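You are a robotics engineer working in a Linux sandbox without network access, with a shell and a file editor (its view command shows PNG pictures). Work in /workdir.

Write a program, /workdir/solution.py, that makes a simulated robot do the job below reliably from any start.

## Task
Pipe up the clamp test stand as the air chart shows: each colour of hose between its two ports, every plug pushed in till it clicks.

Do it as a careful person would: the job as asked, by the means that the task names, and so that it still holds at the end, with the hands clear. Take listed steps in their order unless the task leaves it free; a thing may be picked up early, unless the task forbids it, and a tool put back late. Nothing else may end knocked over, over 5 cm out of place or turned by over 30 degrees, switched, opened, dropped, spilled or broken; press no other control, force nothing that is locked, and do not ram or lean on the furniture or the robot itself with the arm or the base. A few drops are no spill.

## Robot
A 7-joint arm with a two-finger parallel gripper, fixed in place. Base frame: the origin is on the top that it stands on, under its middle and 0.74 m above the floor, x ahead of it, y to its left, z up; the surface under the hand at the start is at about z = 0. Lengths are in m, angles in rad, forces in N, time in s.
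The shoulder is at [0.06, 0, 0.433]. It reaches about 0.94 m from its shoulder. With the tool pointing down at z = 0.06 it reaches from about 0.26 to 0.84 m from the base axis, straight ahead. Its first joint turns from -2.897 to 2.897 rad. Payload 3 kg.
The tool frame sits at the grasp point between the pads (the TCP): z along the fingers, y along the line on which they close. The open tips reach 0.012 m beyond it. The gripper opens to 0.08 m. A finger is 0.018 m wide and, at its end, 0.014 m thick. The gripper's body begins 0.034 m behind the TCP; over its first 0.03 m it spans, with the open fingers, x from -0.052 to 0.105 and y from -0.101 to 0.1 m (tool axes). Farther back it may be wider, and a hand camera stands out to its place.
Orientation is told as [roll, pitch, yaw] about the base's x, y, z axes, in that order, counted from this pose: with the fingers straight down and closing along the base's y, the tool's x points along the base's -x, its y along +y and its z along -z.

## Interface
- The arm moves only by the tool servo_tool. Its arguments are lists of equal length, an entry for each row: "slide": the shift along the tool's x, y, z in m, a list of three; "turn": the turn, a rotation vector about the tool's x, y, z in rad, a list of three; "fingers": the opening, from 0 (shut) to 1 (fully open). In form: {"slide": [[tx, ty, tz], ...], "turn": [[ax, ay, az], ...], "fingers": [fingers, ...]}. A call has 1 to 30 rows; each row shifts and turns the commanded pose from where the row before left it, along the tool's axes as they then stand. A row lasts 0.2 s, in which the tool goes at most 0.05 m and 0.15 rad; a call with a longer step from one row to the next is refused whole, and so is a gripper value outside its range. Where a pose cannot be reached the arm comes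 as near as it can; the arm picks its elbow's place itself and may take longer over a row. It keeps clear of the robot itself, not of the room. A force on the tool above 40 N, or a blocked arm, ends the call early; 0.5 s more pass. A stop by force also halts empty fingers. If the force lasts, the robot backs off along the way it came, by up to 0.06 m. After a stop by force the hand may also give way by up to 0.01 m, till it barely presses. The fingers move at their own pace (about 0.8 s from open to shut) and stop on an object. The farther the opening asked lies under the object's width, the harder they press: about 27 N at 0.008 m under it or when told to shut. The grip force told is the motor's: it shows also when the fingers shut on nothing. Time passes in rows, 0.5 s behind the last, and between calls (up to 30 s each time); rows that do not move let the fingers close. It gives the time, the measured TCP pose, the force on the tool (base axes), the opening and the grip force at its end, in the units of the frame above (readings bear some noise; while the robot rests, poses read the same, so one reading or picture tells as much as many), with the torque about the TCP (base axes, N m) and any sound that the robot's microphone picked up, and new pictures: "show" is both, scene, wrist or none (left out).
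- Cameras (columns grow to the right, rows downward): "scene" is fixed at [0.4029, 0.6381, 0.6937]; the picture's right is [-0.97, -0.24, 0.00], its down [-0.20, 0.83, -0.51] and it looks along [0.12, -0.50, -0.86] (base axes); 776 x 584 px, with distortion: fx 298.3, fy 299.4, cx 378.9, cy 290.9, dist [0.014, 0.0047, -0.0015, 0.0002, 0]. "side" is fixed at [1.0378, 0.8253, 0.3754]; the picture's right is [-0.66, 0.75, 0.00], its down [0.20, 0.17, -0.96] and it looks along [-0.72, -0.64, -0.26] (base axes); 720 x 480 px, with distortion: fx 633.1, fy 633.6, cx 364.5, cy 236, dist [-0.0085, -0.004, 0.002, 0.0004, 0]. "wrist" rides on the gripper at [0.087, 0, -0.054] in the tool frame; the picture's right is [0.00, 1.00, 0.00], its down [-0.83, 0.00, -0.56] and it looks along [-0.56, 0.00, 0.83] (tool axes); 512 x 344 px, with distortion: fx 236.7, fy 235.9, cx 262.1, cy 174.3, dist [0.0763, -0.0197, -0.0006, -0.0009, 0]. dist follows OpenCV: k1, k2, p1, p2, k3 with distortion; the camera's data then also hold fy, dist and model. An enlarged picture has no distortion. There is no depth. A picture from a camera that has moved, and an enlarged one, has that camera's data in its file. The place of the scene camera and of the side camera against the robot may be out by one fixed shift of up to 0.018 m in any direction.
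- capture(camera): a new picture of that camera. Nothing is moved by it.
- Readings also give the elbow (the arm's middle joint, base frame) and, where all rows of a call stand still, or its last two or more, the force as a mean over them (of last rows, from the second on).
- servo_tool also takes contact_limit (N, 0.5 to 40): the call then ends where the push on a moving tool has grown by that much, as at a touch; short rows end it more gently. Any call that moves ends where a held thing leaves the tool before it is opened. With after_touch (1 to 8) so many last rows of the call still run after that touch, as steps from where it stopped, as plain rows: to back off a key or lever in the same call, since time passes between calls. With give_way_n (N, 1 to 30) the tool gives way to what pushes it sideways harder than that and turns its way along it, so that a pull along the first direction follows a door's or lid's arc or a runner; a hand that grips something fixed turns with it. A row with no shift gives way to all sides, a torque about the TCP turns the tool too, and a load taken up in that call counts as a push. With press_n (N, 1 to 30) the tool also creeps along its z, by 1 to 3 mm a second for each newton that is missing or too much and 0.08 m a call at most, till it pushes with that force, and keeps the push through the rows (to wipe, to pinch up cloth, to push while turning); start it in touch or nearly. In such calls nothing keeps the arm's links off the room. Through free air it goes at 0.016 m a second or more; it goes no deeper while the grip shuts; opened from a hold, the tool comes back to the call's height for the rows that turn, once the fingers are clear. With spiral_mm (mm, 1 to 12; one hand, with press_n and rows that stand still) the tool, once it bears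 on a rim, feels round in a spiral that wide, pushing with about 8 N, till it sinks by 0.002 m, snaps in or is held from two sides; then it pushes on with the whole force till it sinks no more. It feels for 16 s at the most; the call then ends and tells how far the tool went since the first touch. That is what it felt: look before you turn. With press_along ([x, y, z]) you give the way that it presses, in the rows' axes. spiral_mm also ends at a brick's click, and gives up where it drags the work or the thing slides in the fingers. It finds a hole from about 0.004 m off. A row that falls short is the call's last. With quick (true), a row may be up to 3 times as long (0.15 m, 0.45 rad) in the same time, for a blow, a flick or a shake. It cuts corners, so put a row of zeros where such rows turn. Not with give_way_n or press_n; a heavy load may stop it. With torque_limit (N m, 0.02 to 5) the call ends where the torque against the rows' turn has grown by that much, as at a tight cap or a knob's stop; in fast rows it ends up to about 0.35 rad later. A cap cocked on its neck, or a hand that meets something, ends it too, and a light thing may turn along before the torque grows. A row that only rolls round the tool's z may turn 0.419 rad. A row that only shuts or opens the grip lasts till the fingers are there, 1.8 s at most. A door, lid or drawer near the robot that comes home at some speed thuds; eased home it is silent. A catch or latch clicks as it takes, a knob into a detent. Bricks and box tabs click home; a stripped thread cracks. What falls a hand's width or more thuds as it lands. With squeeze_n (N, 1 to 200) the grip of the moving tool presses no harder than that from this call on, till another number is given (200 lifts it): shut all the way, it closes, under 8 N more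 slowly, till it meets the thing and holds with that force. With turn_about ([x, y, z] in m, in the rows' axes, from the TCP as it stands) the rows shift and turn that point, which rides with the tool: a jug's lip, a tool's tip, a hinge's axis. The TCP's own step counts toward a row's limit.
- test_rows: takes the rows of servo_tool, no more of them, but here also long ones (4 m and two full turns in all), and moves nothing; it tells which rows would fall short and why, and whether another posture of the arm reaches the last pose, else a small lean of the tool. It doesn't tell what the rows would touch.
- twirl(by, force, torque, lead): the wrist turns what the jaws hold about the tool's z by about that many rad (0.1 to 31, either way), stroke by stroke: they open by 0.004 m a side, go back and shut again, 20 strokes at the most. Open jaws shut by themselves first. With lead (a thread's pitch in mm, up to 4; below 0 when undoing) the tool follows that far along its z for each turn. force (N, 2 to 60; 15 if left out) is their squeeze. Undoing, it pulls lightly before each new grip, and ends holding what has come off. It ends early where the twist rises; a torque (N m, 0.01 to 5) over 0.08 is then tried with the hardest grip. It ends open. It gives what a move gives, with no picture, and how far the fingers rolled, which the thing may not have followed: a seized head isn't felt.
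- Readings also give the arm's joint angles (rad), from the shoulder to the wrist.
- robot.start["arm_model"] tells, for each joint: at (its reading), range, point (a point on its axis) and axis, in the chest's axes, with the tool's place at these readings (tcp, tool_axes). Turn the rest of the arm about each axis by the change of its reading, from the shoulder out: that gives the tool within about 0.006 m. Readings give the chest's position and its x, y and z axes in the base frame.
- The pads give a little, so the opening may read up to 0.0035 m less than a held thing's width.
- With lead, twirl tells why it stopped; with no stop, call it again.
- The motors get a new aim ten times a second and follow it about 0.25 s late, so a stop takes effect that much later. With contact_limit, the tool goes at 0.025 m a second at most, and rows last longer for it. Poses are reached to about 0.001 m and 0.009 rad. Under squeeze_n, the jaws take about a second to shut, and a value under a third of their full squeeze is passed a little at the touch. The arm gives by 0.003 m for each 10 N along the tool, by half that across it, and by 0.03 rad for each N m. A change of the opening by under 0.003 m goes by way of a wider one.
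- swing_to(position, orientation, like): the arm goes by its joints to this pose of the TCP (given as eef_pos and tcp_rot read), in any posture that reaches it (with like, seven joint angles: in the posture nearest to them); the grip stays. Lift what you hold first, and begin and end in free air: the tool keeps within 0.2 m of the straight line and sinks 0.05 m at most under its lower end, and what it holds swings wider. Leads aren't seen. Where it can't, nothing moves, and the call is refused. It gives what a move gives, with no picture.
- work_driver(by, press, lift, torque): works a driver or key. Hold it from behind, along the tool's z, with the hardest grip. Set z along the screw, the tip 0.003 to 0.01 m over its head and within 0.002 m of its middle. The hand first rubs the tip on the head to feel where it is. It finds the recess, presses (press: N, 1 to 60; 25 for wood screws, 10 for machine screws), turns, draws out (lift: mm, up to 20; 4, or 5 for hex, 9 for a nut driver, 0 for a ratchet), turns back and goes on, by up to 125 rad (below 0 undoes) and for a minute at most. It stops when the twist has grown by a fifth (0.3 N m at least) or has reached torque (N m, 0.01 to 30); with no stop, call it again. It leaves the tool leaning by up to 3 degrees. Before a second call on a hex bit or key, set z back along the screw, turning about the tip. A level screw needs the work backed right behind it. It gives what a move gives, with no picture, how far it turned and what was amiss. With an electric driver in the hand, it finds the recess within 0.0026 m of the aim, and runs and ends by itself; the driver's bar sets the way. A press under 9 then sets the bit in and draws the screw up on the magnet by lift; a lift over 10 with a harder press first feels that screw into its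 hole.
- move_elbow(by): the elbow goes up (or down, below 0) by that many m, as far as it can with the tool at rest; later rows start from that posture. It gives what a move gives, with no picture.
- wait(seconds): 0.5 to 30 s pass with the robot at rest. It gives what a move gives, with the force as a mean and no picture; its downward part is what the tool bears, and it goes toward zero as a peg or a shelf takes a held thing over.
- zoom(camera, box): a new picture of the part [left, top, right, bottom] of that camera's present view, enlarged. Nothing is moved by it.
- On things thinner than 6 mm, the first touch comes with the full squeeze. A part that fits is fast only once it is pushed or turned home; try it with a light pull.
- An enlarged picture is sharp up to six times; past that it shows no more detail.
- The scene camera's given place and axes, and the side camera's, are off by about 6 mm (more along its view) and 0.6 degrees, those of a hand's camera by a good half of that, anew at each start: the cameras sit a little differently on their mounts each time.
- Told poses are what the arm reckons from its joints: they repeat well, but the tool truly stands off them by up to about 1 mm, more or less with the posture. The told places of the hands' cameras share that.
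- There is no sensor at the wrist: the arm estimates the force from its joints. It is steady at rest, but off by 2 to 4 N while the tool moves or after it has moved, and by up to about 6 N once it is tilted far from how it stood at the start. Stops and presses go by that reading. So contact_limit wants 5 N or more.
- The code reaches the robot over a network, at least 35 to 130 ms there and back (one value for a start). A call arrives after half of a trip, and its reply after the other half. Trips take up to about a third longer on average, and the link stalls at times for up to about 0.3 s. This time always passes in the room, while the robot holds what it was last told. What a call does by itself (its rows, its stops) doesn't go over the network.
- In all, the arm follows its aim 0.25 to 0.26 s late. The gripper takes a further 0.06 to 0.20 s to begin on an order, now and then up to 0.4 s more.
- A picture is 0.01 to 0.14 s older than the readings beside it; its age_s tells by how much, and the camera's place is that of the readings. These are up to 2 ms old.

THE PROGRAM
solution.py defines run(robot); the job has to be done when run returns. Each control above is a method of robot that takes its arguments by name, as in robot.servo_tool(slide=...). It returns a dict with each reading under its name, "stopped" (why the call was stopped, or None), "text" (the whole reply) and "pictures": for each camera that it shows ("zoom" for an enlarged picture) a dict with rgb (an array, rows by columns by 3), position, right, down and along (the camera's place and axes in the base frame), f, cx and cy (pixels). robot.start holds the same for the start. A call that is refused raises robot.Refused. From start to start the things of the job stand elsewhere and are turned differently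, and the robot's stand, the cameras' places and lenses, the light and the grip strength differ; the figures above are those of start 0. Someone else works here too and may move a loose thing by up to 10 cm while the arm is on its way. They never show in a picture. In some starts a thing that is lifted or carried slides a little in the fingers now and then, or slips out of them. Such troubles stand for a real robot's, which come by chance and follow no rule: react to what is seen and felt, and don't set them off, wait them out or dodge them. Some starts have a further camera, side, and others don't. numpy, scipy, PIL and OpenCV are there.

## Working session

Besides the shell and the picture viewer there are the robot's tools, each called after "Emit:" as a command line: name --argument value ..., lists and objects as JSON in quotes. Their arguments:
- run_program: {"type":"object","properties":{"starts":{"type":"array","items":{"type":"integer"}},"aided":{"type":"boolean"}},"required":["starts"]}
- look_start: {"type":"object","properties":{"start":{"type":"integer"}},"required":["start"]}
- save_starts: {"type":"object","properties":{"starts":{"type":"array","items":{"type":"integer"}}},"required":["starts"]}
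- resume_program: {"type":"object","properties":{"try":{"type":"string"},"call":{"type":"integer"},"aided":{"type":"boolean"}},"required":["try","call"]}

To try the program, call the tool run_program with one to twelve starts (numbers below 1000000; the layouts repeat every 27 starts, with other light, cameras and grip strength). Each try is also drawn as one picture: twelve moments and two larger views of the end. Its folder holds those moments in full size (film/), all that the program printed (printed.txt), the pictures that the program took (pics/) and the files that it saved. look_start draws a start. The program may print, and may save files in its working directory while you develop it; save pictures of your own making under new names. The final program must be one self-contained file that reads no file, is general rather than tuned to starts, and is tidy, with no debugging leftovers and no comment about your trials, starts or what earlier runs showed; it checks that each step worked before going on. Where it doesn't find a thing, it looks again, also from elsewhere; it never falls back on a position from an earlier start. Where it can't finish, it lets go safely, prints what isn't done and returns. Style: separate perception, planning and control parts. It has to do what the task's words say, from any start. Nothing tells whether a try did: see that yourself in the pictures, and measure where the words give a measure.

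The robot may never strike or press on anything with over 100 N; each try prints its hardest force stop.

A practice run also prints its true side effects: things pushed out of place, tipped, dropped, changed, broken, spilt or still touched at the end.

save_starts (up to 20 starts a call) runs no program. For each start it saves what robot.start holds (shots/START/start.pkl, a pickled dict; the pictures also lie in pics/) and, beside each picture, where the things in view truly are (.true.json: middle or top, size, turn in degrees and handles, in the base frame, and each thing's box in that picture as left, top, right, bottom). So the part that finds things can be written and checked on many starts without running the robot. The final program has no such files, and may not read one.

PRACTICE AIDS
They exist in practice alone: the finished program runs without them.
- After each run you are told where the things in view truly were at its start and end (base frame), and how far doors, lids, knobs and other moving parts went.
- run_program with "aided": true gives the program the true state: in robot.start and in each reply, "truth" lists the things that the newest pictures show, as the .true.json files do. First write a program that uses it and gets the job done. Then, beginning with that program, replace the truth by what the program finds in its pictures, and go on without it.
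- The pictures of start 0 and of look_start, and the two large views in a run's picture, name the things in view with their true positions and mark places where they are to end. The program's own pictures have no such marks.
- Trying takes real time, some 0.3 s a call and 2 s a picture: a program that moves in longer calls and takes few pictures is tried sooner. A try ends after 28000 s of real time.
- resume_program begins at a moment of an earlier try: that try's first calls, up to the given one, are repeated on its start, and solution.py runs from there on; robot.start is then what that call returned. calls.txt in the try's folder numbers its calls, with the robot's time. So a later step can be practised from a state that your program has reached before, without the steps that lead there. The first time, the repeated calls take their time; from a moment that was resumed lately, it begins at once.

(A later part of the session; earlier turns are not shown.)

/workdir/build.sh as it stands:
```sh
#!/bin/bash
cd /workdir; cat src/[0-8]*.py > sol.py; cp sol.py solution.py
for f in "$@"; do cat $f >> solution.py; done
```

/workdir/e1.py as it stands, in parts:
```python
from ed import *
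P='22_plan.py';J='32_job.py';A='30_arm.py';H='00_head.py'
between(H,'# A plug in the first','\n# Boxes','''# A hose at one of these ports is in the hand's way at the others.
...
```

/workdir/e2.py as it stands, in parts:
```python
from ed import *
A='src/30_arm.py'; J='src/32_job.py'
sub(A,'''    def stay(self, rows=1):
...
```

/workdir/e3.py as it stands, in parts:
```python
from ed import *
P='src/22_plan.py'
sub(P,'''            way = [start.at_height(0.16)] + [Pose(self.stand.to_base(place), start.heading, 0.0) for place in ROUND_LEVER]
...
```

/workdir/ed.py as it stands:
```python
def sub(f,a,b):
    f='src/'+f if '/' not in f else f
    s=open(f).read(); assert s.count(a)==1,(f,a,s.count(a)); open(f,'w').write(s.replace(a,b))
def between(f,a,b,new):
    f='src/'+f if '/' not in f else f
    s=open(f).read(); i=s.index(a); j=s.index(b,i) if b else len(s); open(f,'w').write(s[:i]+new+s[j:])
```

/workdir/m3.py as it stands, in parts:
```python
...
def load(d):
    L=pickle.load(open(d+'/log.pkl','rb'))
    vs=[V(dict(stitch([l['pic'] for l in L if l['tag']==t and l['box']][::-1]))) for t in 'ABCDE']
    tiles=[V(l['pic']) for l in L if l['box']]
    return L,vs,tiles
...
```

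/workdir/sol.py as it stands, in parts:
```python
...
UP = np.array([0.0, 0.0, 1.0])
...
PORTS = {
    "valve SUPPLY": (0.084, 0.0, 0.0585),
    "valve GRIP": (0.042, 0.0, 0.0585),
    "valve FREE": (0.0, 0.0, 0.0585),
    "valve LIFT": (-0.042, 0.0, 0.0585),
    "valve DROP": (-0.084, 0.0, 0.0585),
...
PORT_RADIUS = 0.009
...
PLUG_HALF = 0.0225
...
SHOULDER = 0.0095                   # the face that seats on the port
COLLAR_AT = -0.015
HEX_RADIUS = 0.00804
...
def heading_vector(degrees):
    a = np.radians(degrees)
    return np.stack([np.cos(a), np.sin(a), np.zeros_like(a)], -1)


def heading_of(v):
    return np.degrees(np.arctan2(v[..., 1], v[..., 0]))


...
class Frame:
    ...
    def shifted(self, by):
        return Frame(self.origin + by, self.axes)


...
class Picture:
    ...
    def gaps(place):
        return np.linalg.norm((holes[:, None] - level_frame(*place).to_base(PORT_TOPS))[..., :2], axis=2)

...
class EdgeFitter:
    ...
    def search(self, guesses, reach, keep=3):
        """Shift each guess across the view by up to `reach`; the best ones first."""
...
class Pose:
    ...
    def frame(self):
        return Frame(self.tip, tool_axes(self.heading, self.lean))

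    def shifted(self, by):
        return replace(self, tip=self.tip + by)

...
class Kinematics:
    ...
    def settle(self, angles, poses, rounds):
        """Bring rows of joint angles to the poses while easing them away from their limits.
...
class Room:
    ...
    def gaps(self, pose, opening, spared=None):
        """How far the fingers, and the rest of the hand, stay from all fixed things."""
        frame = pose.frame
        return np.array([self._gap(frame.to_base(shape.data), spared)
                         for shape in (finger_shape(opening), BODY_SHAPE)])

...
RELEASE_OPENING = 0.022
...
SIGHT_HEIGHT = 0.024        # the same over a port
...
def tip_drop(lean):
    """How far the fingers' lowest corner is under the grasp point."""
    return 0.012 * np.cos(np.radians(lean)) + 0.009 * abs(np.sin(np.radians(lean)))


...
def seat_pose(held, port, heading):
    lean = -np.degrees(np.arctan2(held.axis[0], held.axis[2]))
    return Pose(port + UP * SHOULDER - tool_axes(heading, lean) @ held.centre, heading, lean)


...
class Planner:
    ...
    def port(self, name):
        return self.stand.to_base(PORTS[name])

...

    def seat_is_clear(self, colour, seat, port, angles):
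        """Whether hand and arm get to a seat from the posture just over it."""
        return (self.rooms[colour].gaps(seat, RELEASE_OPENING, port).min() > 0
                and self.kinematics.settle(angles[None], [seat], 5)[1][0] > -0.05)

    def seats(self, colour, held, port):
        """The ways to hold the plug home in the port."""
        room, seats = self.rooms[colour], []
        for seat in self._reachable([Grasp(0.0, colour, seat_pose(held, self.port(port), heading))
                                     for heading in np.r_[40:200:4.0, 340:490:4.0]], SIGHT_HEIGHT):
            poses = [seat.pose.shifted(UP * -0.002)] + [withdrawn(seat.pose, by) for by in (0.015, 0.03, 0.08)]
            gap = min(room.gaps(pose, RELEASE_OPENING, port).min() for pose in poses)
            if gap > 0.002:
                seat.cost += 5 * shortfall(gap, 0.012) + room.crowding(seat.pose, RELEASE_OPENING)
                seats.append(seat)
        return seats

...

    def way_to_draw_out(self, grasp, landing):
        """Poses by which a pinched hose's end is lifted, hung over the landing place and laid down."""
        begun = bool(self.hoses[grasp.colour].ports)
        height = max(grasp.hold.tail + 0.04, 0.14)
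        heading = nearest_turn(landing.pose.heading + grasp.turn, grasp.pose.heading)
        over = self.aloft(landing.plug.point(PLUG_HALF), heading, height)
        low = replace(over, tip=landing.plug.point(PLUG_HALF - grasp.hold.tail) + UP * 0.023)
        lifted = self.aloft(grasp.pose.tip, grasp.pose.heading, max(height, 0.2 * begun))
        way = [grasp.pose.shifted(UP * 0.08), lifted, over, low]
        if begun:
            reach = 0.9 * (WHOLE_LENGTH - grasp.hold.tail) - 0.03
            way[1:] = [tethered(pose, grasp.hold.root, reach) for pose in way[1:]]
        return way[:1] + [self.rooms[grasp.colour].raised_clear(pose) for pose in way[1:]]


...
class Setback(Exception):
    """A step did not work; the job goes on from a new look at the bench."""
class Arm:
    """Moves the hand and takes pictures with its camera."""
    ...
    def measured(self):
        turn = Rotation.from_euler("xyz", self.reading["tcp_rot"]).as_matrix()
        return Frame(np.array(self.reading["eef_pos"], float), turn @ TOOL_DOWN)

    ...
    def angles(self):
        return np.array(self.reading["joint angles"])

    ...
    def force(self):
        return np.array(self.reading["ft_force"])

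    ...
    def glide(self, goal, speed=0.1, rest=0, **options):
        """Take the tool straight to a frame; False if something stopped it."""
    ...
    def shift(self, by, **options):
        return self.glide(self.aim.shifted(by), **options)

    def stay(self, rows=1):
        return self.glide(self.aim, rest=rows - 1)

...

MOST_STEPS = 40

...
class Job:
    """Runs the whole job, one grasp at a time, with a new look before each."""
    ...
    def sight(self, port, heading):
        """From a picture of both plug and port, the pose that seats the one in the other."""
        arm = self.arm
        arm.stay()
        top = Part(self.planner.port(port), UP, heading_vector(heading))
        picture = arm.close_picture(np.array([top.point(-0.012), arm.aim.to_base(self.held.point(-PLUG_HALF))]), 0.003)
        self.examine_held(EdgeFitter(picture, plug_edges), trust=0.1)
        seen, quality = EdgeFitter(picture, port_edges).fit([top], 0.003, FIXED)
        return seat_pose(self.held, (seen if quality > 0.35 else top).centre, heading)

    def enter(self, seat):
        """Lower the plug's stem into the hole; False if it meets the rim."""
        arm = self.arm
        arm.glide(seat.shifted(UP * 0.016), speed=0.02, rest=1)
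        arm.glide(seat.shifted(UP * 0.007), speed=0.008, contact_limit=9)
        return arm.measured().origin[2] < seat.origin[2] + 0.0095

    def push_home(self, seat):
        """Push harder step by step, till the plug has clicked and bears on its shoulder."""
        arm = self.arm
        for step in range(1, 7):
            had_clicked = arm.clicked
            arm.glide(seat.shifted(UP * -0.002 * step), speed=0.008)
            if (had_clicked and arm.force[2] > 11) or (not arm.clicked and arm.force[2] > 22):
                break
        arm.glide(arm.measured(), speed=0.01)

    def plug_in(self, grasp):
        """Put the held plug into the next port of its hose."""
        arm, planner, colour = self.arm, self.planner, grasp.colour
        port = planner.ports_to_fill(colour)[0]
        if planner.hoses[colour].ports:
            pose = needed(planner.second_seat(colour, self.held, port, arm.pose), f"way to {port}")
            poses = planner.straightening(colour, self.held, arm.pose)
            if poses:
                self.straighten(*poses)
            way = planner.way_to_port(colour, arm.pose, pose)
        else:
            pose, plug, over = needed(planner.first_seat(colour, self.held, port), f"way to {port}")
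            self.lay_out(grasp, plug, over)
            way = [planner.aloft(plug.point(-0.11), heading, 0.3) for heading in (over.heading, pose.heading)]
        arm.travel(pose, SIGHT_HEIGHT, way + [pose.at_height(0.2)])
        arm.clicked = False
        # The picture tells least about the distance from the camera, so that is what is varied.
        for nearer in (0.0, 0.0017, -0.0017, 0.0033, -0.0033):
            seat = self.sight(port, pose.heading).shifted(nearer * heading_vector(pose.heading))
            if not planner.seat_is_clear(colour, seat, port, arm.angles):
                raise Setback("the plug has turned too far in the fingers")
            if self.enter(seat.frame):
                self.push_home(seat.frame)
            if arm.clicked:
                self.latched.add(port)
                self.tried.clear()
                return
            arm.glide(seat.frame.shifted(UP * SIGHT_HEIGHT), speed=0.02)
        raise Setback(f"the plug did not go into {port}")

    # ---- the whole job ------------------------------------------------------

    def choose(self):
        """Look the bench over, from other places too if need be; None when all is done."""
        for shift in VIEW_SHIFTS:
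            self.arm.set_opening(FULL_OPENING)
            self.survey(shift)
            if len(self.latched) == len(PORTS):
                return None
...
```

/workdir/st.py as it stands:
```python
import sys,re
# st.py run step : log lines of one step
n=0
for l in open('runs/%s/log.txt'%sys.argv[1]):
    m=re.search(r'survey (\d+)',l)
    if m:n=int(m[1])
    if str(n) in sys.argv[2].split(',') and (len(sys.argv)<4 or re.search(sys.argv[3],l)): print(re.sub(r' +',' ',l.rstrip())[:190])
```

View /workdir/v/a.jpg

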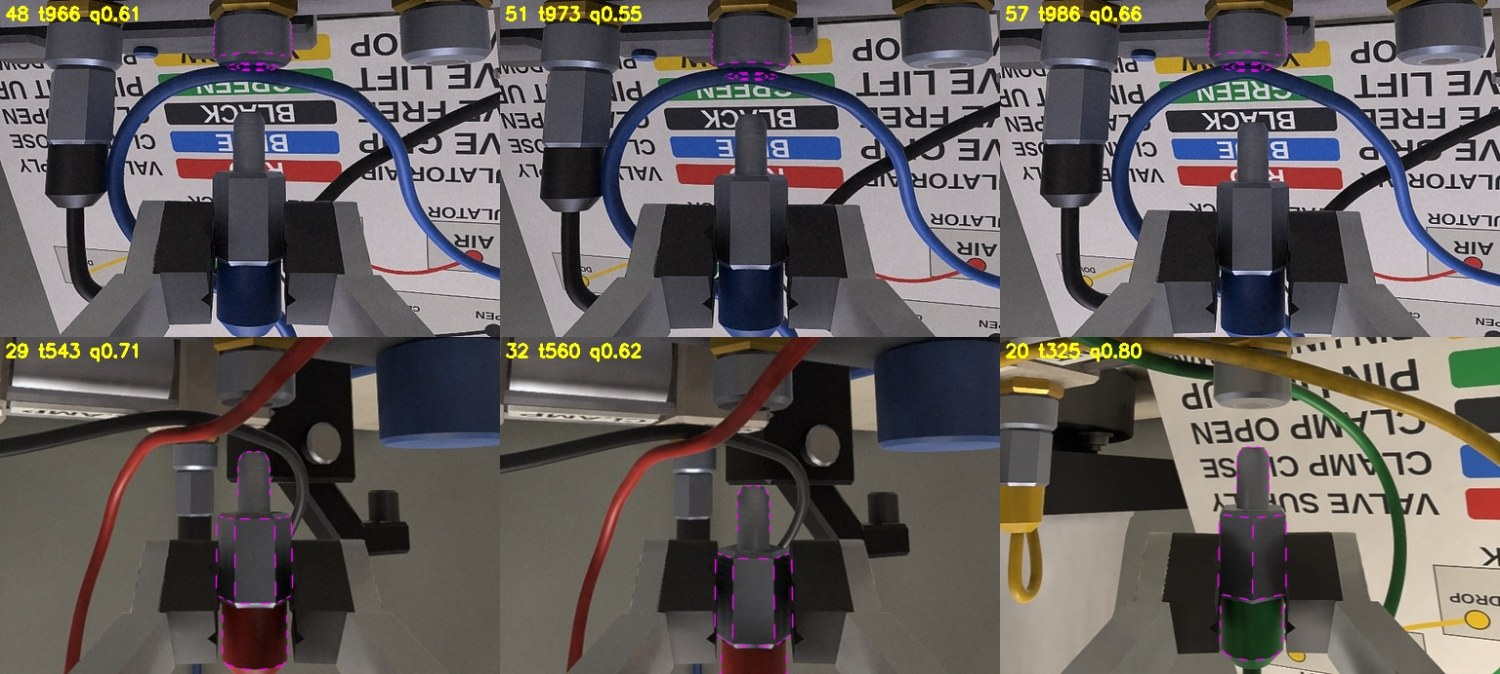

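```bash
cd /workdir && cat > ports.py <<'E'
import sys,re,glob,pickle
rows=[]
for f in sorted(sum((glob.glob('runs/%s/log.txt'%p) for p in ['018*','019*','020*','021*','024*']),[])):
    on=False;k=0
    for l in open(f):
        g=re.search(r'next_grasp.*Grasp\((\S+) (\w+)',l)
        if g: col=g[2];k=0;on=False
        if '< first_seat' in l: kind='1st'
        if '< second_seat' in l: kind='2nd'
        m=re.search(r'fit (\d+) port_edges q(\S+)',l)
        if m: n=int(m[1]);q=float(m[2])
        s=re.search(r'< sight (.*?) ([\d.]+) ->',l)
        if s: rows.append(dict(run=f.split('/')[1],n=n,q=q,col=col,port=s[1],h=float(s[2]),k=k,o='',kind=kind));k+=1;on=True
        if on:
            if '< enter' in l: rows[-1]['o']+='+' if 'True' in l else '-'
            if 'snap' in l: rows[-1]['o']+='*'
pickle.dump(rows,open('ports.pkl','wb'))
import cv2,numpy as np
bad=[r for r in rows if r['k']==0 and r['o'] in('+','-')]
ims=[]
for r in bad:
    im=cv2.imread('runs/%s/f%03d.jpg'%(r['run'],r['n'])); im=cv2.resize(im[:260,80:-80],(300,222))
    cv2.putText(im,'%s %s %s h%.0f %s'%(r['run'][1:3]+'/'+r['run'][9:],r['kind'],r['port'].split()[-1],r['h'],r['o']),(3,215),0,.55,(0,255,255),2); ims.append(im)
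ims+= [ims[0]*0]*(-len(ims)%6)
cv2.imwrite('v/a.jpg',np.vstack([np.hstack(ims[i:i+6]) for i in range(0,len(ims),6)])); print(len(bad),sum(r['k']==0 for r in rows))
E
python ports.py
```

```text
26 358
```

View /workdir/v/a.jpg

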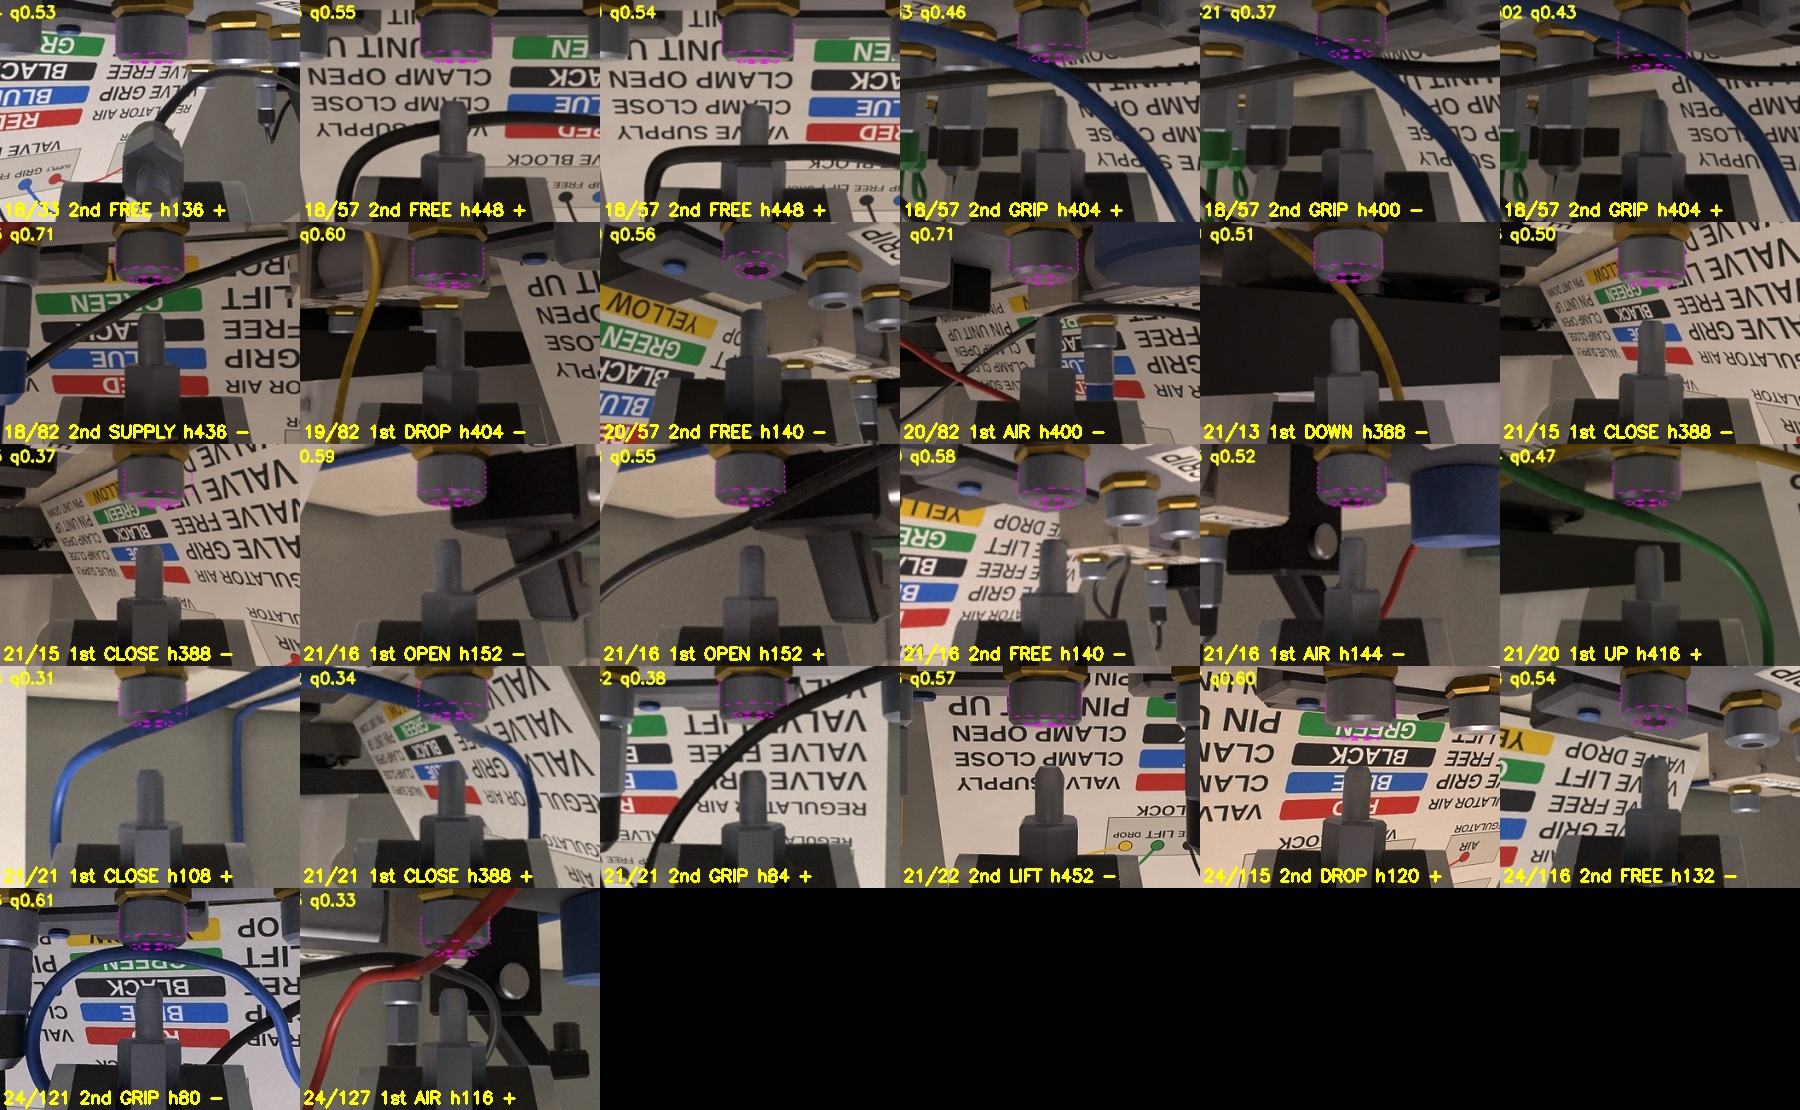

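```bash
cd /workdir && python st.py 021_start21 17 | grep -B5 -m1 '< sight' | cut -c1-120; python st.py 024_start127 6 | grep -B5 -m1 '< sight' | cut -c1-120; python st.py 021_start21 5 | grep -B5 -m1 '< sight' | cut -c1-120
cat > tails/sweep.py <<'E'

def run(robot):
    st=robot.start
    arm=Arm.__new__(Arm); arm.robot=robot; arm.reading=st; arm.aim=arm.measured(); arm.opening=0; arm.holding=None; arm.clicked=False
    def show(tag): r=arm.reading; print(tag, r['time_s'], r['eef_pos'], r['tcp_rot'], r['ft_force'], r['grip_width'], r.get('stopped'), arm.clicked)
    def snap(n): cv2.imwrite('z%d.jpg'%n, robot.zoom(camera='wrist',box=[170,40,352,162])['pictures']['zoom']['rgb'][:,:,::-1])
    show('start'); snap(0)
    if abs(st['time_s']-332)<1.5:
        print(st['joint angles'], st['elbow'])
        arm.shift(UP*-.002,speed=.008); print(arm.reading['text']); snap(1)
        for k in range(3):
            arm.shift(UP*.0015,speed=.008); show('up'); print(arm.reading['joint angles'], arm.reading['elbow'])
        snap(2); return
    h=heading_vector(heading_of(arm.aim.axes[:,1])+90)
    d=np.array([.001,-.0005,.0006]) if abs(st['time_s']-966)<2 else np.zeros(3)
    seat=arm.aim.shifted(d-UP*.024)
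    first=-.014 if abs(st['time_s']-966)<2 else 0
    arm.glide(seat.shifted(UP*.024+first*h),speed=.02)
    for k,a in enumerate((first,.014,-.014)):
        arm.glide(seat.shifted(UP*.0145+a*h),speed=.015,contact_limit=9); show(a); snap(k+1)
    arm.glide(seat.shifted(UP*.024),speed=.02,rest=1); snap(4)
    job=Job.__new__(Job); job.arm=arm
    if job.enter(seat): show('in'); job.push_home(seat)
    show('end'); snap(5)
E
./build.sh tails/sweep.py
```

```text
1240.9 c913 swing [0.5226, 0.1376, 0.1001] h84 l-47 F [2.0, -3.1, 3.8] w 0.015
1241.8 c914 servo [0.5228, 0.1373, 0.1001] h84 l-47 F [1.5, -2.7, 3.1] w 0.015
1241.8 c915 fit 77 plug_edges q0.62 Part([0.5214 0.128 0.093 ] [-0.012 -0. -1. ]) moved [ 0.4069 -0.0915 1.0218] tool [-
1241.8 c915 fit 78 plug_edges q0.63 Part([0.5214 0.1285 0.0929] [-0.012 0.002 -1. ]) moved [0.4535 0.4102 0.8798] tool [
1241.8 c915 fit 79 port_edges q0.38 Part([0.5213 0.1282 0.056 ] [ 0. -0. 1.]) moved [ 0.3753 0.1682 -2.4936] tool [25.8 
1241.8 c915 < sight valve GRIP 84.000 -> Pose([0.5229 0.1374 0.0724] h84 l-46.6)
 541.8 c372 swing [0.6881, 0.0902, 0.1002] h116 l-45 F [1.8, 0.6, -0.3] w 0.0148
 542.8 c373 servo [0.6879, 0.0906, 0.1001] h116 l-45 F [1.6, 0.8, -0.9] w 0.0148
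 542.8 c374 fit 28 plug_edges q0.72 Part([0.6917 0.0816 0.092 ] [-0.002 -0.003 -1. ]) moved [ 0.0924 0.0473 -0.0262] too
 542.8 c374 fit 29 plug_edges q0.71 Part([0.6914 0.0823 0.0918] [-0.008 0.012 -1. ]) moved [-0.2395 0.7141 -0.2317] tool
 542.8 c374 fit 30 port_edges q0.33 Part([0.6924 0.0817 0.0601] [-0. -0. 1.]) moved [0.7053 0.1955 1.5841] tool [21.3 0.
 542.8 c374 < sight regulator AIR 116.000 -> Pose([0.6879 0.0901 0.0761] h116 l-44.6)
 345.6 c309 swing [0.619, 0.0516, 0.1122] h108 l-46 F [2.8, -3.7, 2.9] w 0.0147
 346.5 c310 servo [0.6187, 0.0518, 0.1121] h108 l-46 F [2.1, -3.9, 3.0] w 0.0147
 346.5 c311 fit 24 plug_edges q0.70 Part([0.6217 0.0419 0.1053] [-0.007 -0.002 -1. ]) moved [-0.4481 -0.365 1.3249] tool
 346.5 c311 fit 25 plug_edges q0.68 Part([0.6213 0.0428 0.105 ] [-0.015 0.017 -1. ]) moved [-0.7875 0.5589 1.0034] tool 
 346.5 c311 fit 26 port_edges q0.31 Part([0.6221 0.0423 0.0704] [-0. -0. 1.]) moved [-0.0169 0.0234 -0.0926] tool [23. 0
 346.5 c311 < sight clamp CLOSE 108.000 -> Pose([0.6194 0.0517 0.0867] h108 l-45.5)Exception ignored on flushing sys.stdout:
BrokenPipeError: [Errno 32] Broken pipe
```

Emit:
resume_program --try "024_start112" --call 260

```text
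start 112: the program ran to its end; ended at 336 s after 7 calls; force stops 0; side effects: air hose green a is still touched; air hose yellow is still touched; picture: runs/025_start112/film.png
truly, at the start (base frame, m): green air hose middle [0.262, 0.34, 0.004]; green air plug middle [0.479, 0.378, 0.007], turned -80.0 degrees; green air plug middle [0.046, 0.296, 0.007], turned -79.0 degrees; black air hose middle [0.458, 0.277, 0.004]; black air plug middle [0.678, 0.263, 0.007], turned -93.0 degrees; black air plug middle [0.238, 0.283, 0.007], turned -89.0 degrees; red air hose middle [0.358, 0.312, 0.004]; red air plug middle [0.573, 0.358, 0.007], turned -73.0 degrees; red air plug middle [0.139, 0.291, 0.007], turned -87.0 degrees; yellow air hose middle [0.617, 0.303, 0.005]; yellow air plug middle [0.833, 0.34, 0.007], turned -86.0 degrees; yellow air plug middle [0.406, 0.24, 0.007], turned -70.0 degrees; blue air hose middle [0.38, 0.255, 0.004]; blue air plug middle [0.601, 0.255, 0.007], turned -90.0 degrees; blue air plug middle [0.159, 0.255, 0.007], turned -91.0 degrees
truly, at the end (base frame, m): green air hose middle [0.305, 0.147, 0.063]; green air plug middle [0.327, 0.116, 0.083], turned -34.0 degrees; green air plug middle [0.252, 0.324, 0.007], turned 16.0 degrees; black air hose middle [0.458, 0.275, 0.004]; black air plug middle [0.678, 0.263, 0.007], turned -93.0 degrees; black air plug middle [0.237, 0.281, 0.007], turned -92.0 degrees; red air hose middle [0.358, 0.312, 0.004]; red air plug middle [0.573, 0.358, 0.007], turned -73.0 degrees; red air plug middle [0.139, 0.291, 0.007], turned -87.0 degrees; yellow air hose middle [0.313, 0.126, 0.08]; yellow air plug middle [0.238, 0.116, 0.08], turned -28.0 degrees;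 yellow air plug middle [0.396, 0.177, 0.068], turned 9.0 degrees; blue air hose middle [0.38, 0.256, 0.004]; blue air plug middle [0.6, 0.255, 0.007], turned -92.0 degrees; blue air plug middle [0.159, 0.255, 0.007], turned -90.0 degrees; air chart middle [0.387, -0.096, 0.133], turned 172.0 degrees
start 332.0 [0.3329, 0.1245, 0.0868] [0.002, -0.903, -2.167] [-3.4, -1.0, 9.6] 0.0132 None False
[0.365, 0.613, 0.194, 2.36, -0.475, 1.11, -3.117] [0.2861, 0.103, 0.6447]
time_s: 333.1
eef_pos: [0.3334, 0.125, 0.0863]
tcp_rot: [0.003, -0.897, -2.17]
ft_force: [-3.1, -7.3, 34.7]
wrist_torque: [0.69, -0.49, -0.96]
grip_width: 0.0134
finger_force: 23.0
joint angles: [0.363, 0.613, 0.194, 2.361, -0.475, 1.105, -3.115]
elbow: [0.2861, 0.103, 0.6447]
joints allow a turn about the tool's z of: [6.283, -0.873]
chest position: [-0.0001, -0.0001, 0.433]
chest axes: [[1.0, 0.0, 0.0001], [0.0, 1.0, -0.0001], [-0.0001, 0.0001, 1.0]]
up 334.4 [0.3335, 0.1252, 0.0862] [0.004, -0.892, -2.169] [2.5, 1.0, -4.0] 0.0132 None False
[0.363, 0.609, 0.194, 2.365, -0.476, 1.1, -3.115] [0.2861, 0.103, 0.6461]
up 335.2 [0.3333, 0.125, 0.087] [0.003, -0.888, -2.169] [4.6, 3.1, -8.8] 0.0132 None False
[0.361, 0.604, 0.195, 2.368, -0.476, 1.096, -3.115] [0.285, 0.102, 0.6469]
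up 336.0 [0.3334, 0.125, 0.0887] [0.003, -0.888, -2.169] [4.0, 3.6, -10.4] 0.0132 None False
[0.36, 0.599, 0.197, 2.37, -0.475, 1.1, -3.117] [0.284, 0.1011, 0.648]
```

Emit:
resume_program --try "024_start127" --call 373

```text
start 127: the program ran to its end; ended at 559 s after 17 calls; force stops 0; side effects: air hose red b is still touched; picture: runs/026_start127/film.png
truly, at the start (base frame, m): green air hose middle [0.354, 0.313, 0.004]; green air plug middle [0.574, 0.299, 0.007], turned -93.0 degrees; green air plug middle [0.134, 0.32, 0.007], turned -92.0 degrees; black air hose middle [0.498, 0.236, 0.003]; black air plug middle [0.715, 0.255, 0.007], turned -91.0 degrees; black air plug middle [0.286, 0.181, 0.007], turned -81.0 degrees; red air hose middle [0.395, 0.233, 0.004]; red air plug middle [0.612, 0.207, 0.007], turned -89.0 degrees; red air plug middle [0.18, 0.236, 0.007], turned -75.0 degrees; yellow air hose middle [0.585, 0.189, 0.004]; yellow air plug middle [0.805, 0.191, 0.007], turned -89.0 degrees; yellow air plug middle [0.364, 0.182, 0.007], turned -88.0 degrees; blue air hose middle [0.396, 0.158, 0.004]; blue air plug middle [0.616, 0.156, 0.007], turned -91.0 degrees; blue air plug middle [0.175, 0.165, 0.007], turned -92.0 degrees
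truly, at the end (base frame, m): green air hose middle [0.354, 0.313, 0.004]; green air plug middle [0.574, 0.299, 0.007], turned -93.0 degrees; green air plug middle [0.134, 0.32, 0.007], turned -92.0 degrees; black air hose middle [0.633, 0.046, 0.083]; black air plug middle [0.712, -0.009, 0.08], turned 33.0 degrees; black air plug middle [0.48, 0.077, 0.068], turned -164.0 degrees; red air hose middle [0.681, 0.105, 0.059]; red air plug middle [0.693, 0.284, 0.007], turned -178.0 degrees; red air plug middle [0.692, 0.083, 0.068], turned 115.0 degrees; yellow air hose middle [0.585, 0.189, 0.004]; yellow air plug middle [0.805, 0.191, 0.007], turned -90.0 degrees; yellow air plug middle [0.364, 0.182, 0.007], turned -88.0 degrees; blue air hose middle [0.523, -0.013, 0.138]; blue air plug middle [0.522, 0.077, 0.068], turned 23.0 degrees; blue air plug middle [0.623, -0.009, 0.08], turned 88.0 degrees; air chart middle [0.401, -0.196, 0.133], turned 172.0 degrees
start 542.8 [0.6879, 0.0904, 0.0999] [-0.004, -0.784, -1.114] [1.6, 0.8, -0.9] 0.0148 None False
0 545.1 [0.6876, 0.0902, 0.0907] [-0.004, -0.784, -1.114] [1.5, -2.1, -1.3] 0.0148 None False
0.014 546.8 [0.6819, 0.1028, 0.0904] [-0.005, -0.784, -1.115] [3.4, -2.2, -1.3] 0.0148 None False
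-0.014 549.5 [0.694, 0.0774, 0.0902] [-0.003, -0.784, -1.115] [3.6, 0.6, -3.4] 0.0148 None False
in 554.4 [0.6883, 0.0902, 0.0836] [-0.003, -0.784, -1.116] [1.8, -0.2, 1.5] 0.0148 None False
end 559.3 [0.6882, 0.0904, 0.0758] [0.0, -0.789, -1.119] [1.2, -1.0, 3.1] 0.0148 None True
```

Emit:
resume_program --try "021_start21" --call 310

```text
start 21: the program ran to its end; ended at 362 s after 17 calls; force stops 0; side effects: air hose blue b is still touched; picture: runs/027_start21/film.png
truly, at the start (base frame, m): green air hose middle [0.378, 0.326, 0.004]; green air plug middle [0.599, 0.337, 0.007], turned -87.0 degrees; green air plug middle [0.158, 0.311, 0.007], turned -87.0 degrees; black air hose middle [0.572, 0.33, 0.004]; black air plug middle [0.786, 0.277, 0.007], turned -103.0 degrees; black air plug middle [0.357, 0.377, 0.007], turned -103.0 degrees; red air hose middle [0.362, 0.261, 0.004]; red air plug middle [0.582, 0.252, 0.007], turned -94.0 degrees; red air plug middle [0.141, 0.27, 0.007], turned -92.0 degrees; yellow air hose middle [0.612, 0.23, 0.005]; yellow air plug middle [0.831, 0.202, 0.007], turned -96.0 degrees; yellow air plug middle [0.4, 0.282, 0.007], turned -115.0 degrees; blue air hose middle [0.426, 0.244, 0.004]; blue air plug middle [0.644, 0.274, 0.007], turned -84.0 degrees; blue air plug middle [0.207, 0.22, 0.007], turned -84.0 degrees
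truly, at the end (base frame, m): green air hose middle [0.38, 0.317, 0.004]; green air plug middle [0.6, 0.302, 0.007], turned -95.0 degrees; green air plug middle [0.16, 0.311, 0.007], turned -88.0 degrees; black air hose middle [0.63, 0.104, 0.085]; black air plug middle [0.48, 0.127, 0.069], turned -11.0 degrees; black air plug middle [0.712, 0.041, 0.08], turned -76.0 degrees; red air hose middle [0.361, 0.268, 0.004]; red air plug middle [0.582, 0.274, 0.007], turned -89.0 degrees; red air plug middle [0.141, 0.27, 0.007], turned -92.0 degrees; yellow air hose middle [0.609, 0.26, 0.007]; yellow air plug middle [0.821, 0.203, 0.007], turned -105.0 degrees; yellow air plug middle [0.393, 0.286, 0.007], turned -90.0 degrees; blue air hose middle [0.631, 0.103, 0.058]; blue air plug middle [0.664, 0.293, 0.007], turned 177.0 degrees; blue air plug middle [0.623, 0.041, 0.08], turned 165.0 degrees; air chart middle [0.391, -0.126, 0.133], turned -174.0 degrees
start 346.5 [0.6187, 0.0517, 0.1123] [0.003, -0.798, -1.258] [2.1, -3.9, 3.0] 0.0147 None False
0 348.7 [0.6185, 0.0518, 0.1022] [0.003, -0.798, -1.257] [0.8, -2.2, 1.5] 0.0147 None False
0.014 350.3 [0.6141, 0.0644, 0.1017] [0.003, -0.798, -1.257] [2.1, -3.6, 0.9] 0.0147 None False
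-0.014 352.9 [0.623, 0.0378, 0.1022] [0.003, -0.798, -1.257] [-0.6, -1.8, 0.2] 0.0147 None False
in 357.6 [0.6194, 0.0514, 0.0957] [0.003, -0.798, -1.257] [1.1, -1.0, 5.4] 0.0147 None False
end 362.4 [0.6198, 0.0518, 0.0868] [0.002, -0.792, -1.257] [1.4, -2.7, 3.5] 0.0147 None True
```

```bash
cd /workdir && python - <<'E'
import pickle,numpy as np
R=pickle.load(open('ports.pkl','rb')); D=[]
for r in R:
    if r['o']=='+*' and r['run'][:3] in('020','021','024'):
        d=pickle.load(open('runs/%s/f%03d.pkl'%(r['run'],r['n']),'rb')); m=(d['part']['centre']-d['guess']['centre'])*1000
        D.append((r['q'],np.hypot(*m[:2]),m[2]))
D=np.array(D); print(len(D)); print(np.percentile(D,[0,1,5,25,50,75,95,99,100],axis=0).round(2))
print(D[abs(D[:,2])>1.2].round(2))
E
cat > e4.py <<'E'
from ed import *
A='src/30_arm.py'; J='src/32_job.py'; P='src/22_plan.py'; S='src/14_scene.py'; C='src/10_pictures.py'
sub(A,'''    def stay(self, rows=1):''','''    def creep(self, rise, most, wanted):
        """Go up or down in short steps for as long as that is wanted."""
        for _ in range(most):
            if not wanted():
                break
            self.shift(UP * rise, speed=0.008)

    def stay(self, rows=1):''')
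between(J,'''    def enter(self, seat):''','''    def plug_in(self, grasp):''','''    def enter(self, seat):
        """Lower the plug's stem into the hole; gives how far over its seat it came to rest."""
        arm = self.arm
        arm.glide(seat.shifted(UP * (STEM + 0.003)), speed=0.02, rest=1)
        arm.glide(seat.shifted(UP * 0.007), speed=0.008, contact_limit=9)
        return arm.measured().origin[2] - seat.origin[2]

    def push_home(self, seat, idle):
        """Push till the plug clicks, then on to its shoulder, and ease off by feel so as not to pull it."""
        arm = self.arm
        arm.glide(seat.shifted(UP * -0.002), speed=0.008)
        arm.creep(-0.002, 3, lambda: not arm.clicked and arm.force[2] < idle + 20)
        firm = max(idle + 14, arm.force[2] + 2)
        arm.creep(-0.0015, 3, lambda: arm.clicked and arm.force[2] < firm)
        arm.creep(0.0012, 7, lambda: arm.force[2] > idle + 6)

    def insert(self, colour, port, heading):
        """From just over the port, get the plug to click in."""
        arm, planner = self.arm, self.planner
        arm.clicked = False
        misses = 0
        for _ in range(len(DEPTH_GUESSES) + 2):
            seat = self.sight(port, heading)
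            seat = seat.shifted(DEPTH_GUESSES[misses % len(DEPTH_GUESSES)] * heading_vector(heading))
            if not planner.is_clear(colour, seat, port, arm.angles):
                raise Setback("the plug has moved too far in the fingers")
            idle = arm.force[2]
            height = self.enter(seat.frame)
            in_hole, on_hose = height < STEM - 0.0035, height > STEM + 0.0012
            if in_hole:
                self.push_home(seat.frame, idle)
            if arm.clicked:
                return
            arm.glide(seat.frame.shifted(UP * SIGHT_HEIGHT), speed=0.02)
            if in_hole or on_hose:
                for pose in planner.way_to_sweep(colour, seat, port, arm.angles, on_hose):
                    arm.glide(pose.frame, speed=0.015, contact_limit=9)
            else:
                misses += 1
        raise Setback(f"the plug did not go into {port}")

''')
between(J,'''        arm.clicked = False
        # The picture tells''','''    # ---- the whole job''','''        self.insert(colour, port, pose.heading)
        self.latched.add(port)
        self.tried.clear()

''')
sub(J,'''MOST_STEPS = 40''','''# A picture tells least about a plug's distance from the camera, so that is varied when it meets the rim.
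DEPTH_GUESSES = (0.0, 0.0017, -0.0017, 0.0033, -0.0033)
MOST_STEPS = 40''')
sub(J,'''        return seat_pose(self.held, (seen if quality > 0.35 else top).centre, heading)''','''        credible = quality > 0.35 and abs(seen.centre[2] - top.centre[2]) < 0.0015
        return seat_pose(self.held, (seen if credible else top).centre, heading)''')
sub('00_head.py','''COLLAR_AT = -0.015''','''STEM = PLUG_HALF - SHOULDER
COLLAR_AT = -0.015''')
between(P,'''    def seat_is_clear(''','''    def seats(self''','''    def is_clear(self, colour, pose, port, angles):
        """Whether fingers, hand and arm get to a pose at a port from the posture just over it."""
        return (pose.tip[2] - tip_drop(pose.lean) > self.port(port)[2] - 0.001
                and self.rooms[colour].gaps(pose, RELEASE_OPENING, port).min() > 0
                and self.kinematics.settle(angles[None], [pose], 5)[1][0] > -0.05)

''')
sub(P,'''    def way_to_draw_out(''','''    def way_to_sweep(self, colour, seat, port, angles, from_aside):
        """Poses by which the plug's stem pushes a hose off the top of a port."""
        reach, low = PORT_RADIUS + 0.005, STEM + 0.0015
        first = -reach if from_aside else 0.0
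        stations = ((first, SIGHT_HEIGHT), (first, low), (reach, low), (-reach, low), (0.0, SIGHT_HEIGHT))
        way = [seat.shifted(along * heading_vector(seat.heading) + UP * height) for along, height in stations]
        return [pose for pose in way if self.is_clear(colour, pose, port, angles)]

    def way_to_draw_out(''')
E
python e4.py && ./build.sh && python - <<'E'
import re,glob,numpy as np
from sol import tip_drop,PORTS
V=[]
for f in glob.glob('runs/02[014]*/log.txt'):
    for l in open(f):
        s=re.search(r'< sight (.*?) ([\d.]+) -> Pose\(\[(.*?)\] h(\S+) l(\S+)\)',l)
        if s: v=float(s[3].split()[2])-tip_drop(float(s[5]))-PORTS[s[1]][2]
        if 'snap' in l: V.append(v*1000)
print(np.sort(V)[:12].round(1),np.median(V))
E
```

```text
269
[[ 0.31  0.03 -2.72]
 [ 0.34  0.06 -1.72]
 [ 0.4   0.17 -0.92]
 [ 0.51  0.28 -0.42]
 [ 0.6   0.46 -0.18]
 [ 0.68  0.65  0.12]
 [ 0.74  1.39  1.34]
 [ 0.76  1.96  1.88]
 [ 0.79  2.31  2.2 ]]
[[ 0.43  0.5   1.81]
 [ 0.5   0.59  1.33]
 [ 0.54  0.43  1.44]
 [ 0.31  0.68  1.63]
 [ 0.5   0.32  1.9 ]
 [ 0.46  0.57  2.2 ]
 [ 0.5   1.01  1.82]
 [ 0.45  0.55  1.33]
 [ 0.4   0.47  1.84]
 [ 0.45  0.52  1.48]
 [ 0.32  0.35 -1.27]
 [ 0.47  0.49 -2.72]
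 [ 0.55  0.17  1.44]
 [ 0.41  0.43  2.2 ]
 [ 0.42  0.95  1.88]
 [ 0.49  0.37  1.34]
 [ 0.43  0.26 -1.51]
 [ 0.6   0.63 -1.31]
 [ 0.42  0.35 -2.16]
 [ 0.37  0.2   1.85]
 [ 0.39  0.58 -2.61]
 [ 0.45  0.79  1.28]
 [ 0.54  0.6   1.48]]
[-0.5 -0.2  0.3  0.9  1.1  1.1  1.1  1.2  1.2  1.2  1.3  1.4] 3.2398539882295547
```

```bash
cd /workdir && ls && cat build.sh && wc -l src/* && cat src/30_arm.py
```

```text
base.py
build.sh
c1.py
c2.py
crop.py
dep.py
e1.py
e2.py
e3.py
e4.py
ed.py
ev.py
ins.py
k1.py
k10.py
k11.py
k12.py
k13.py
k2.py
k3.py
k4.py
k5.py
k6.py
k7.py
k8.py
k9.py
ld.py
log.txt
m1.py
m2.py
m3.py
m4.py
m5.py
m6.py
mem.py
pics
pin.py
ports.pkl
ports.py
runs
s1.py
sh.py
sheet.py
shots
show.py
sol.py
solution.py
src
src_v1
src_v2
src_v3
src_v4
src_v5
src_v6
st.py
start0
t1.py
t10.py
t11.py
t12.py
t13.py
t14.py
t15.py
t16.py
t17.py
t2.py
t3.py
t4.py
t5.py
t6.py
t7.py
t8.py
t9.py
tails
v
viz.py
#!/bin/bash
cd /workdir; cat src/[0-8]*.py > sol.py; cp sol.py solution.py
for f in "$@"; do cat $f >> solution.py; done
  170 src/00_head.py
  134 src/10_pictures.py
  177 src/12_fit.py
  263 src/14_scene.py
  169 src/20_reach.py
  442 src/22_plan.py
  142 src/30_arm.py
  300 src/32_job.py
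 1797 total
# =============================================================================
# Control
# =============================================================================

class Setback(Exception):
    """A step did not work; the job goes on from a new look at the bench."""


class Arm:
    """Moves the hand and takes pictures with its camera."""

    def __init__(self, robot):
        self.robot = robot
        self.reading = robot.start
        self.kinematics = Kinematics(robot.start)
        self.lens = Picture(robot.start["pictures"]["wrist"])
        self.aim = self.measured()
        self.camera_axes = self.aim.axes.T @ self.lens.told.axes
        self.opening = FULL_OPENING
        self.mount = np.zeros(6)
        self.holding = None         # the least width of what is held
        self.clicked = False

    def measured(self):
        turn = Rotation.from_euler("xyz", self.reading["tcp_rot"]).as_matrix()
        return Frame(np.array(self.reading["eef_pos"], float), turn @ TOOL_DOWN)

    @property
    def angles(self):
        return np.array(self.reading["joint angles"])

    @property
    def pose(self):
        return self.kinematics.pose_of(self.aim, self.angles)

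    @property
    def force(self):
        return np.array(self.reading["ft_force"])

    def _move(self, control, goal, **arguments):
        """Run a control that takes the tool to a goal; True if it got there."""
        try:
            self.reading = control(**arguments)
        except self.robot.Refused:
            return False
        heard = [line for line in self.reading["text"].splitlines() if "heard" in line]
        self.clicked |= any(sound in line for line in heard for sound in ("snap", "click"))
        here = self.measured()
        arrived = (not self.reading["stopped"] and np.linalg.norm(here.origin - goal.origin) < 0.012
                   and np.linalg.norm(here.axes - goal.axes) < 0.1)
        self.aim = goal if arrived else here
        if self.holding and self.reading["grip_width"] < self.holding:
            self.holding = None
            raise Setback("it slipped out of the fingers")
        return arrived

    def glide(self, goal, speed=0.1, rest=0, **options):
        """Take the tool straight to a frame; False if something stopped it."""
        shift = goal.origin - self.aim.origin
        turn = Rotation.from_matrix(self.aim.axes.T @ goal.axes).as_rotvec()
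        count = int(min(max(np.linalg.norm(shift) / speed / 0.2, np.linalg.norm(turn) / 0.12) + 1, 30 - rest))
        slides = [shift / count @ self.aim.axes @ rotation(turn * k / count) for k in range(count)]
        still = [[0.0, 0.0, 0.0]] * rest
        return self._move(self.robot.servo_tool, goal, slide=[slide.tolist() for slide in slides] + still,
                          turn=[(turn / count).tolist()] * count + still,
                          fingers=[self.opening / FULL_OPENING] * (count + rest), **options)

    def shift(self, by, **options):
        return self.glide(self.aim.shifted(by), **options)

    def creep(self, rise, most, wanted):
        """Go up or down in short steps for as long as that is wanted."""
        for _ in range(most):
            if not wanted():
                break
            self.shift(UP * rise, speed=0.008)

    def stay(self, rows=1):
        return self.glide(self.aim, rest=rows - 1)

    def set_opening(self, width):
        self.opening, self.holding = width, None
        return self.stay(2)

    def grip(self, frame):
        """Lower the fingers gently, ease off if they touch, and shut them; gives the width that they hold."""
        before = self.force[2]
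        if not self.glide(frame, speed=0.01, contact_limit=10) or self.force[2] > before + 3:
            self.shift(UP * 0.0007)
        if self.aim.origin[2] > frame.origin[2] + 0.005:
            raise Setback("something is in the way of the fingers")
        if not self.set_opening(0.0):
            self.shift(UP * 0.001, rest=3)
        return self.reading["grip_width"]

    def _swing(self, angles, splits=4):
        """Go to a posture; with a hose in the hand, the robot may take only short swings."""
        places, axes = self.kinematics.forward(angles[None])[:2]
        turn = Rotation.from_matrix(axes[0] @ TOOL_DOWN)
        before = self.reading
        arrived = self._move(self.robot.swing_to, Frame(places[0], turn.as_matrix() @ TOOL_DOWN),
                             position=places[0].tolist(), orientation=turn.as_euler("xyz").tolist(),
                             like=angles.tolist())
        if self.reading is before:
            return splits > 0 and all(self._swing(part, splits - 1) for part in ((self.angles + angles) / 2, angles))
        if self.reading["stopped"]:
            raise Setback("the arm was stopped on its way")
        return arrived

    def travel(self, pose, above=0.0, via=()):
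        """Go to a pose, or that far above it, in its best posture and by way of other poses."""
        (last,), (margin,) = self.kinematics.solve([pose], above)
        goal = pose.shifted(UP * above)
        if margin < 0:
            raise Setback("a pose is out of reach")
        for angles in self.kinematics.route(self.angles, last, [self.pose, *via, goal]):
            self._swing(angles)
        if not self._swing(last):
            raise Setback("the arm found no way")

    def _zoom(self, box):
        reply = self.robot.zoom(camera="wrist", box=[int(edge) for edge in box])
        return Picture(reply["pictures"]["zoom"], self.mount)

    def wide_pictures(self, eye, heading, lean):
        """All that the camera sees past the fingers from there, in six enlarged tiles."""
        self.travel(pose_with_eye(eye, heading, lean))
        self.stay()
        return [self._zoom((x, y, x + 182, y + 123)) for x in (0, 165, 330) for y in (0, 118)]

    def close_picture(self, points, border):
        """An enlarged picture of these points with a border (m) round them."""
        self.lens.told = Frame(self.aim.to_base(HAND_CAMERA), self.aim.axes @ self.camera_axes)
        self.lens.remount(self.mount)
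        pixels = self.lens.project(points)
        size = np.array(self.lens.rgb.shape[1::-1])
        span = np.ptp(pixels, axis=0) + 2 * border * self.lens.scale(np.mean(points, 0))
        span = size * np.clip((span / size).max(), 1 / 6, 0.9)
        corner = np.clip((pixels.min(0) + pixels.max(0) - span) / 2, 0, size - span)
        return self._zoom((*corner, *(corner + span)))
```

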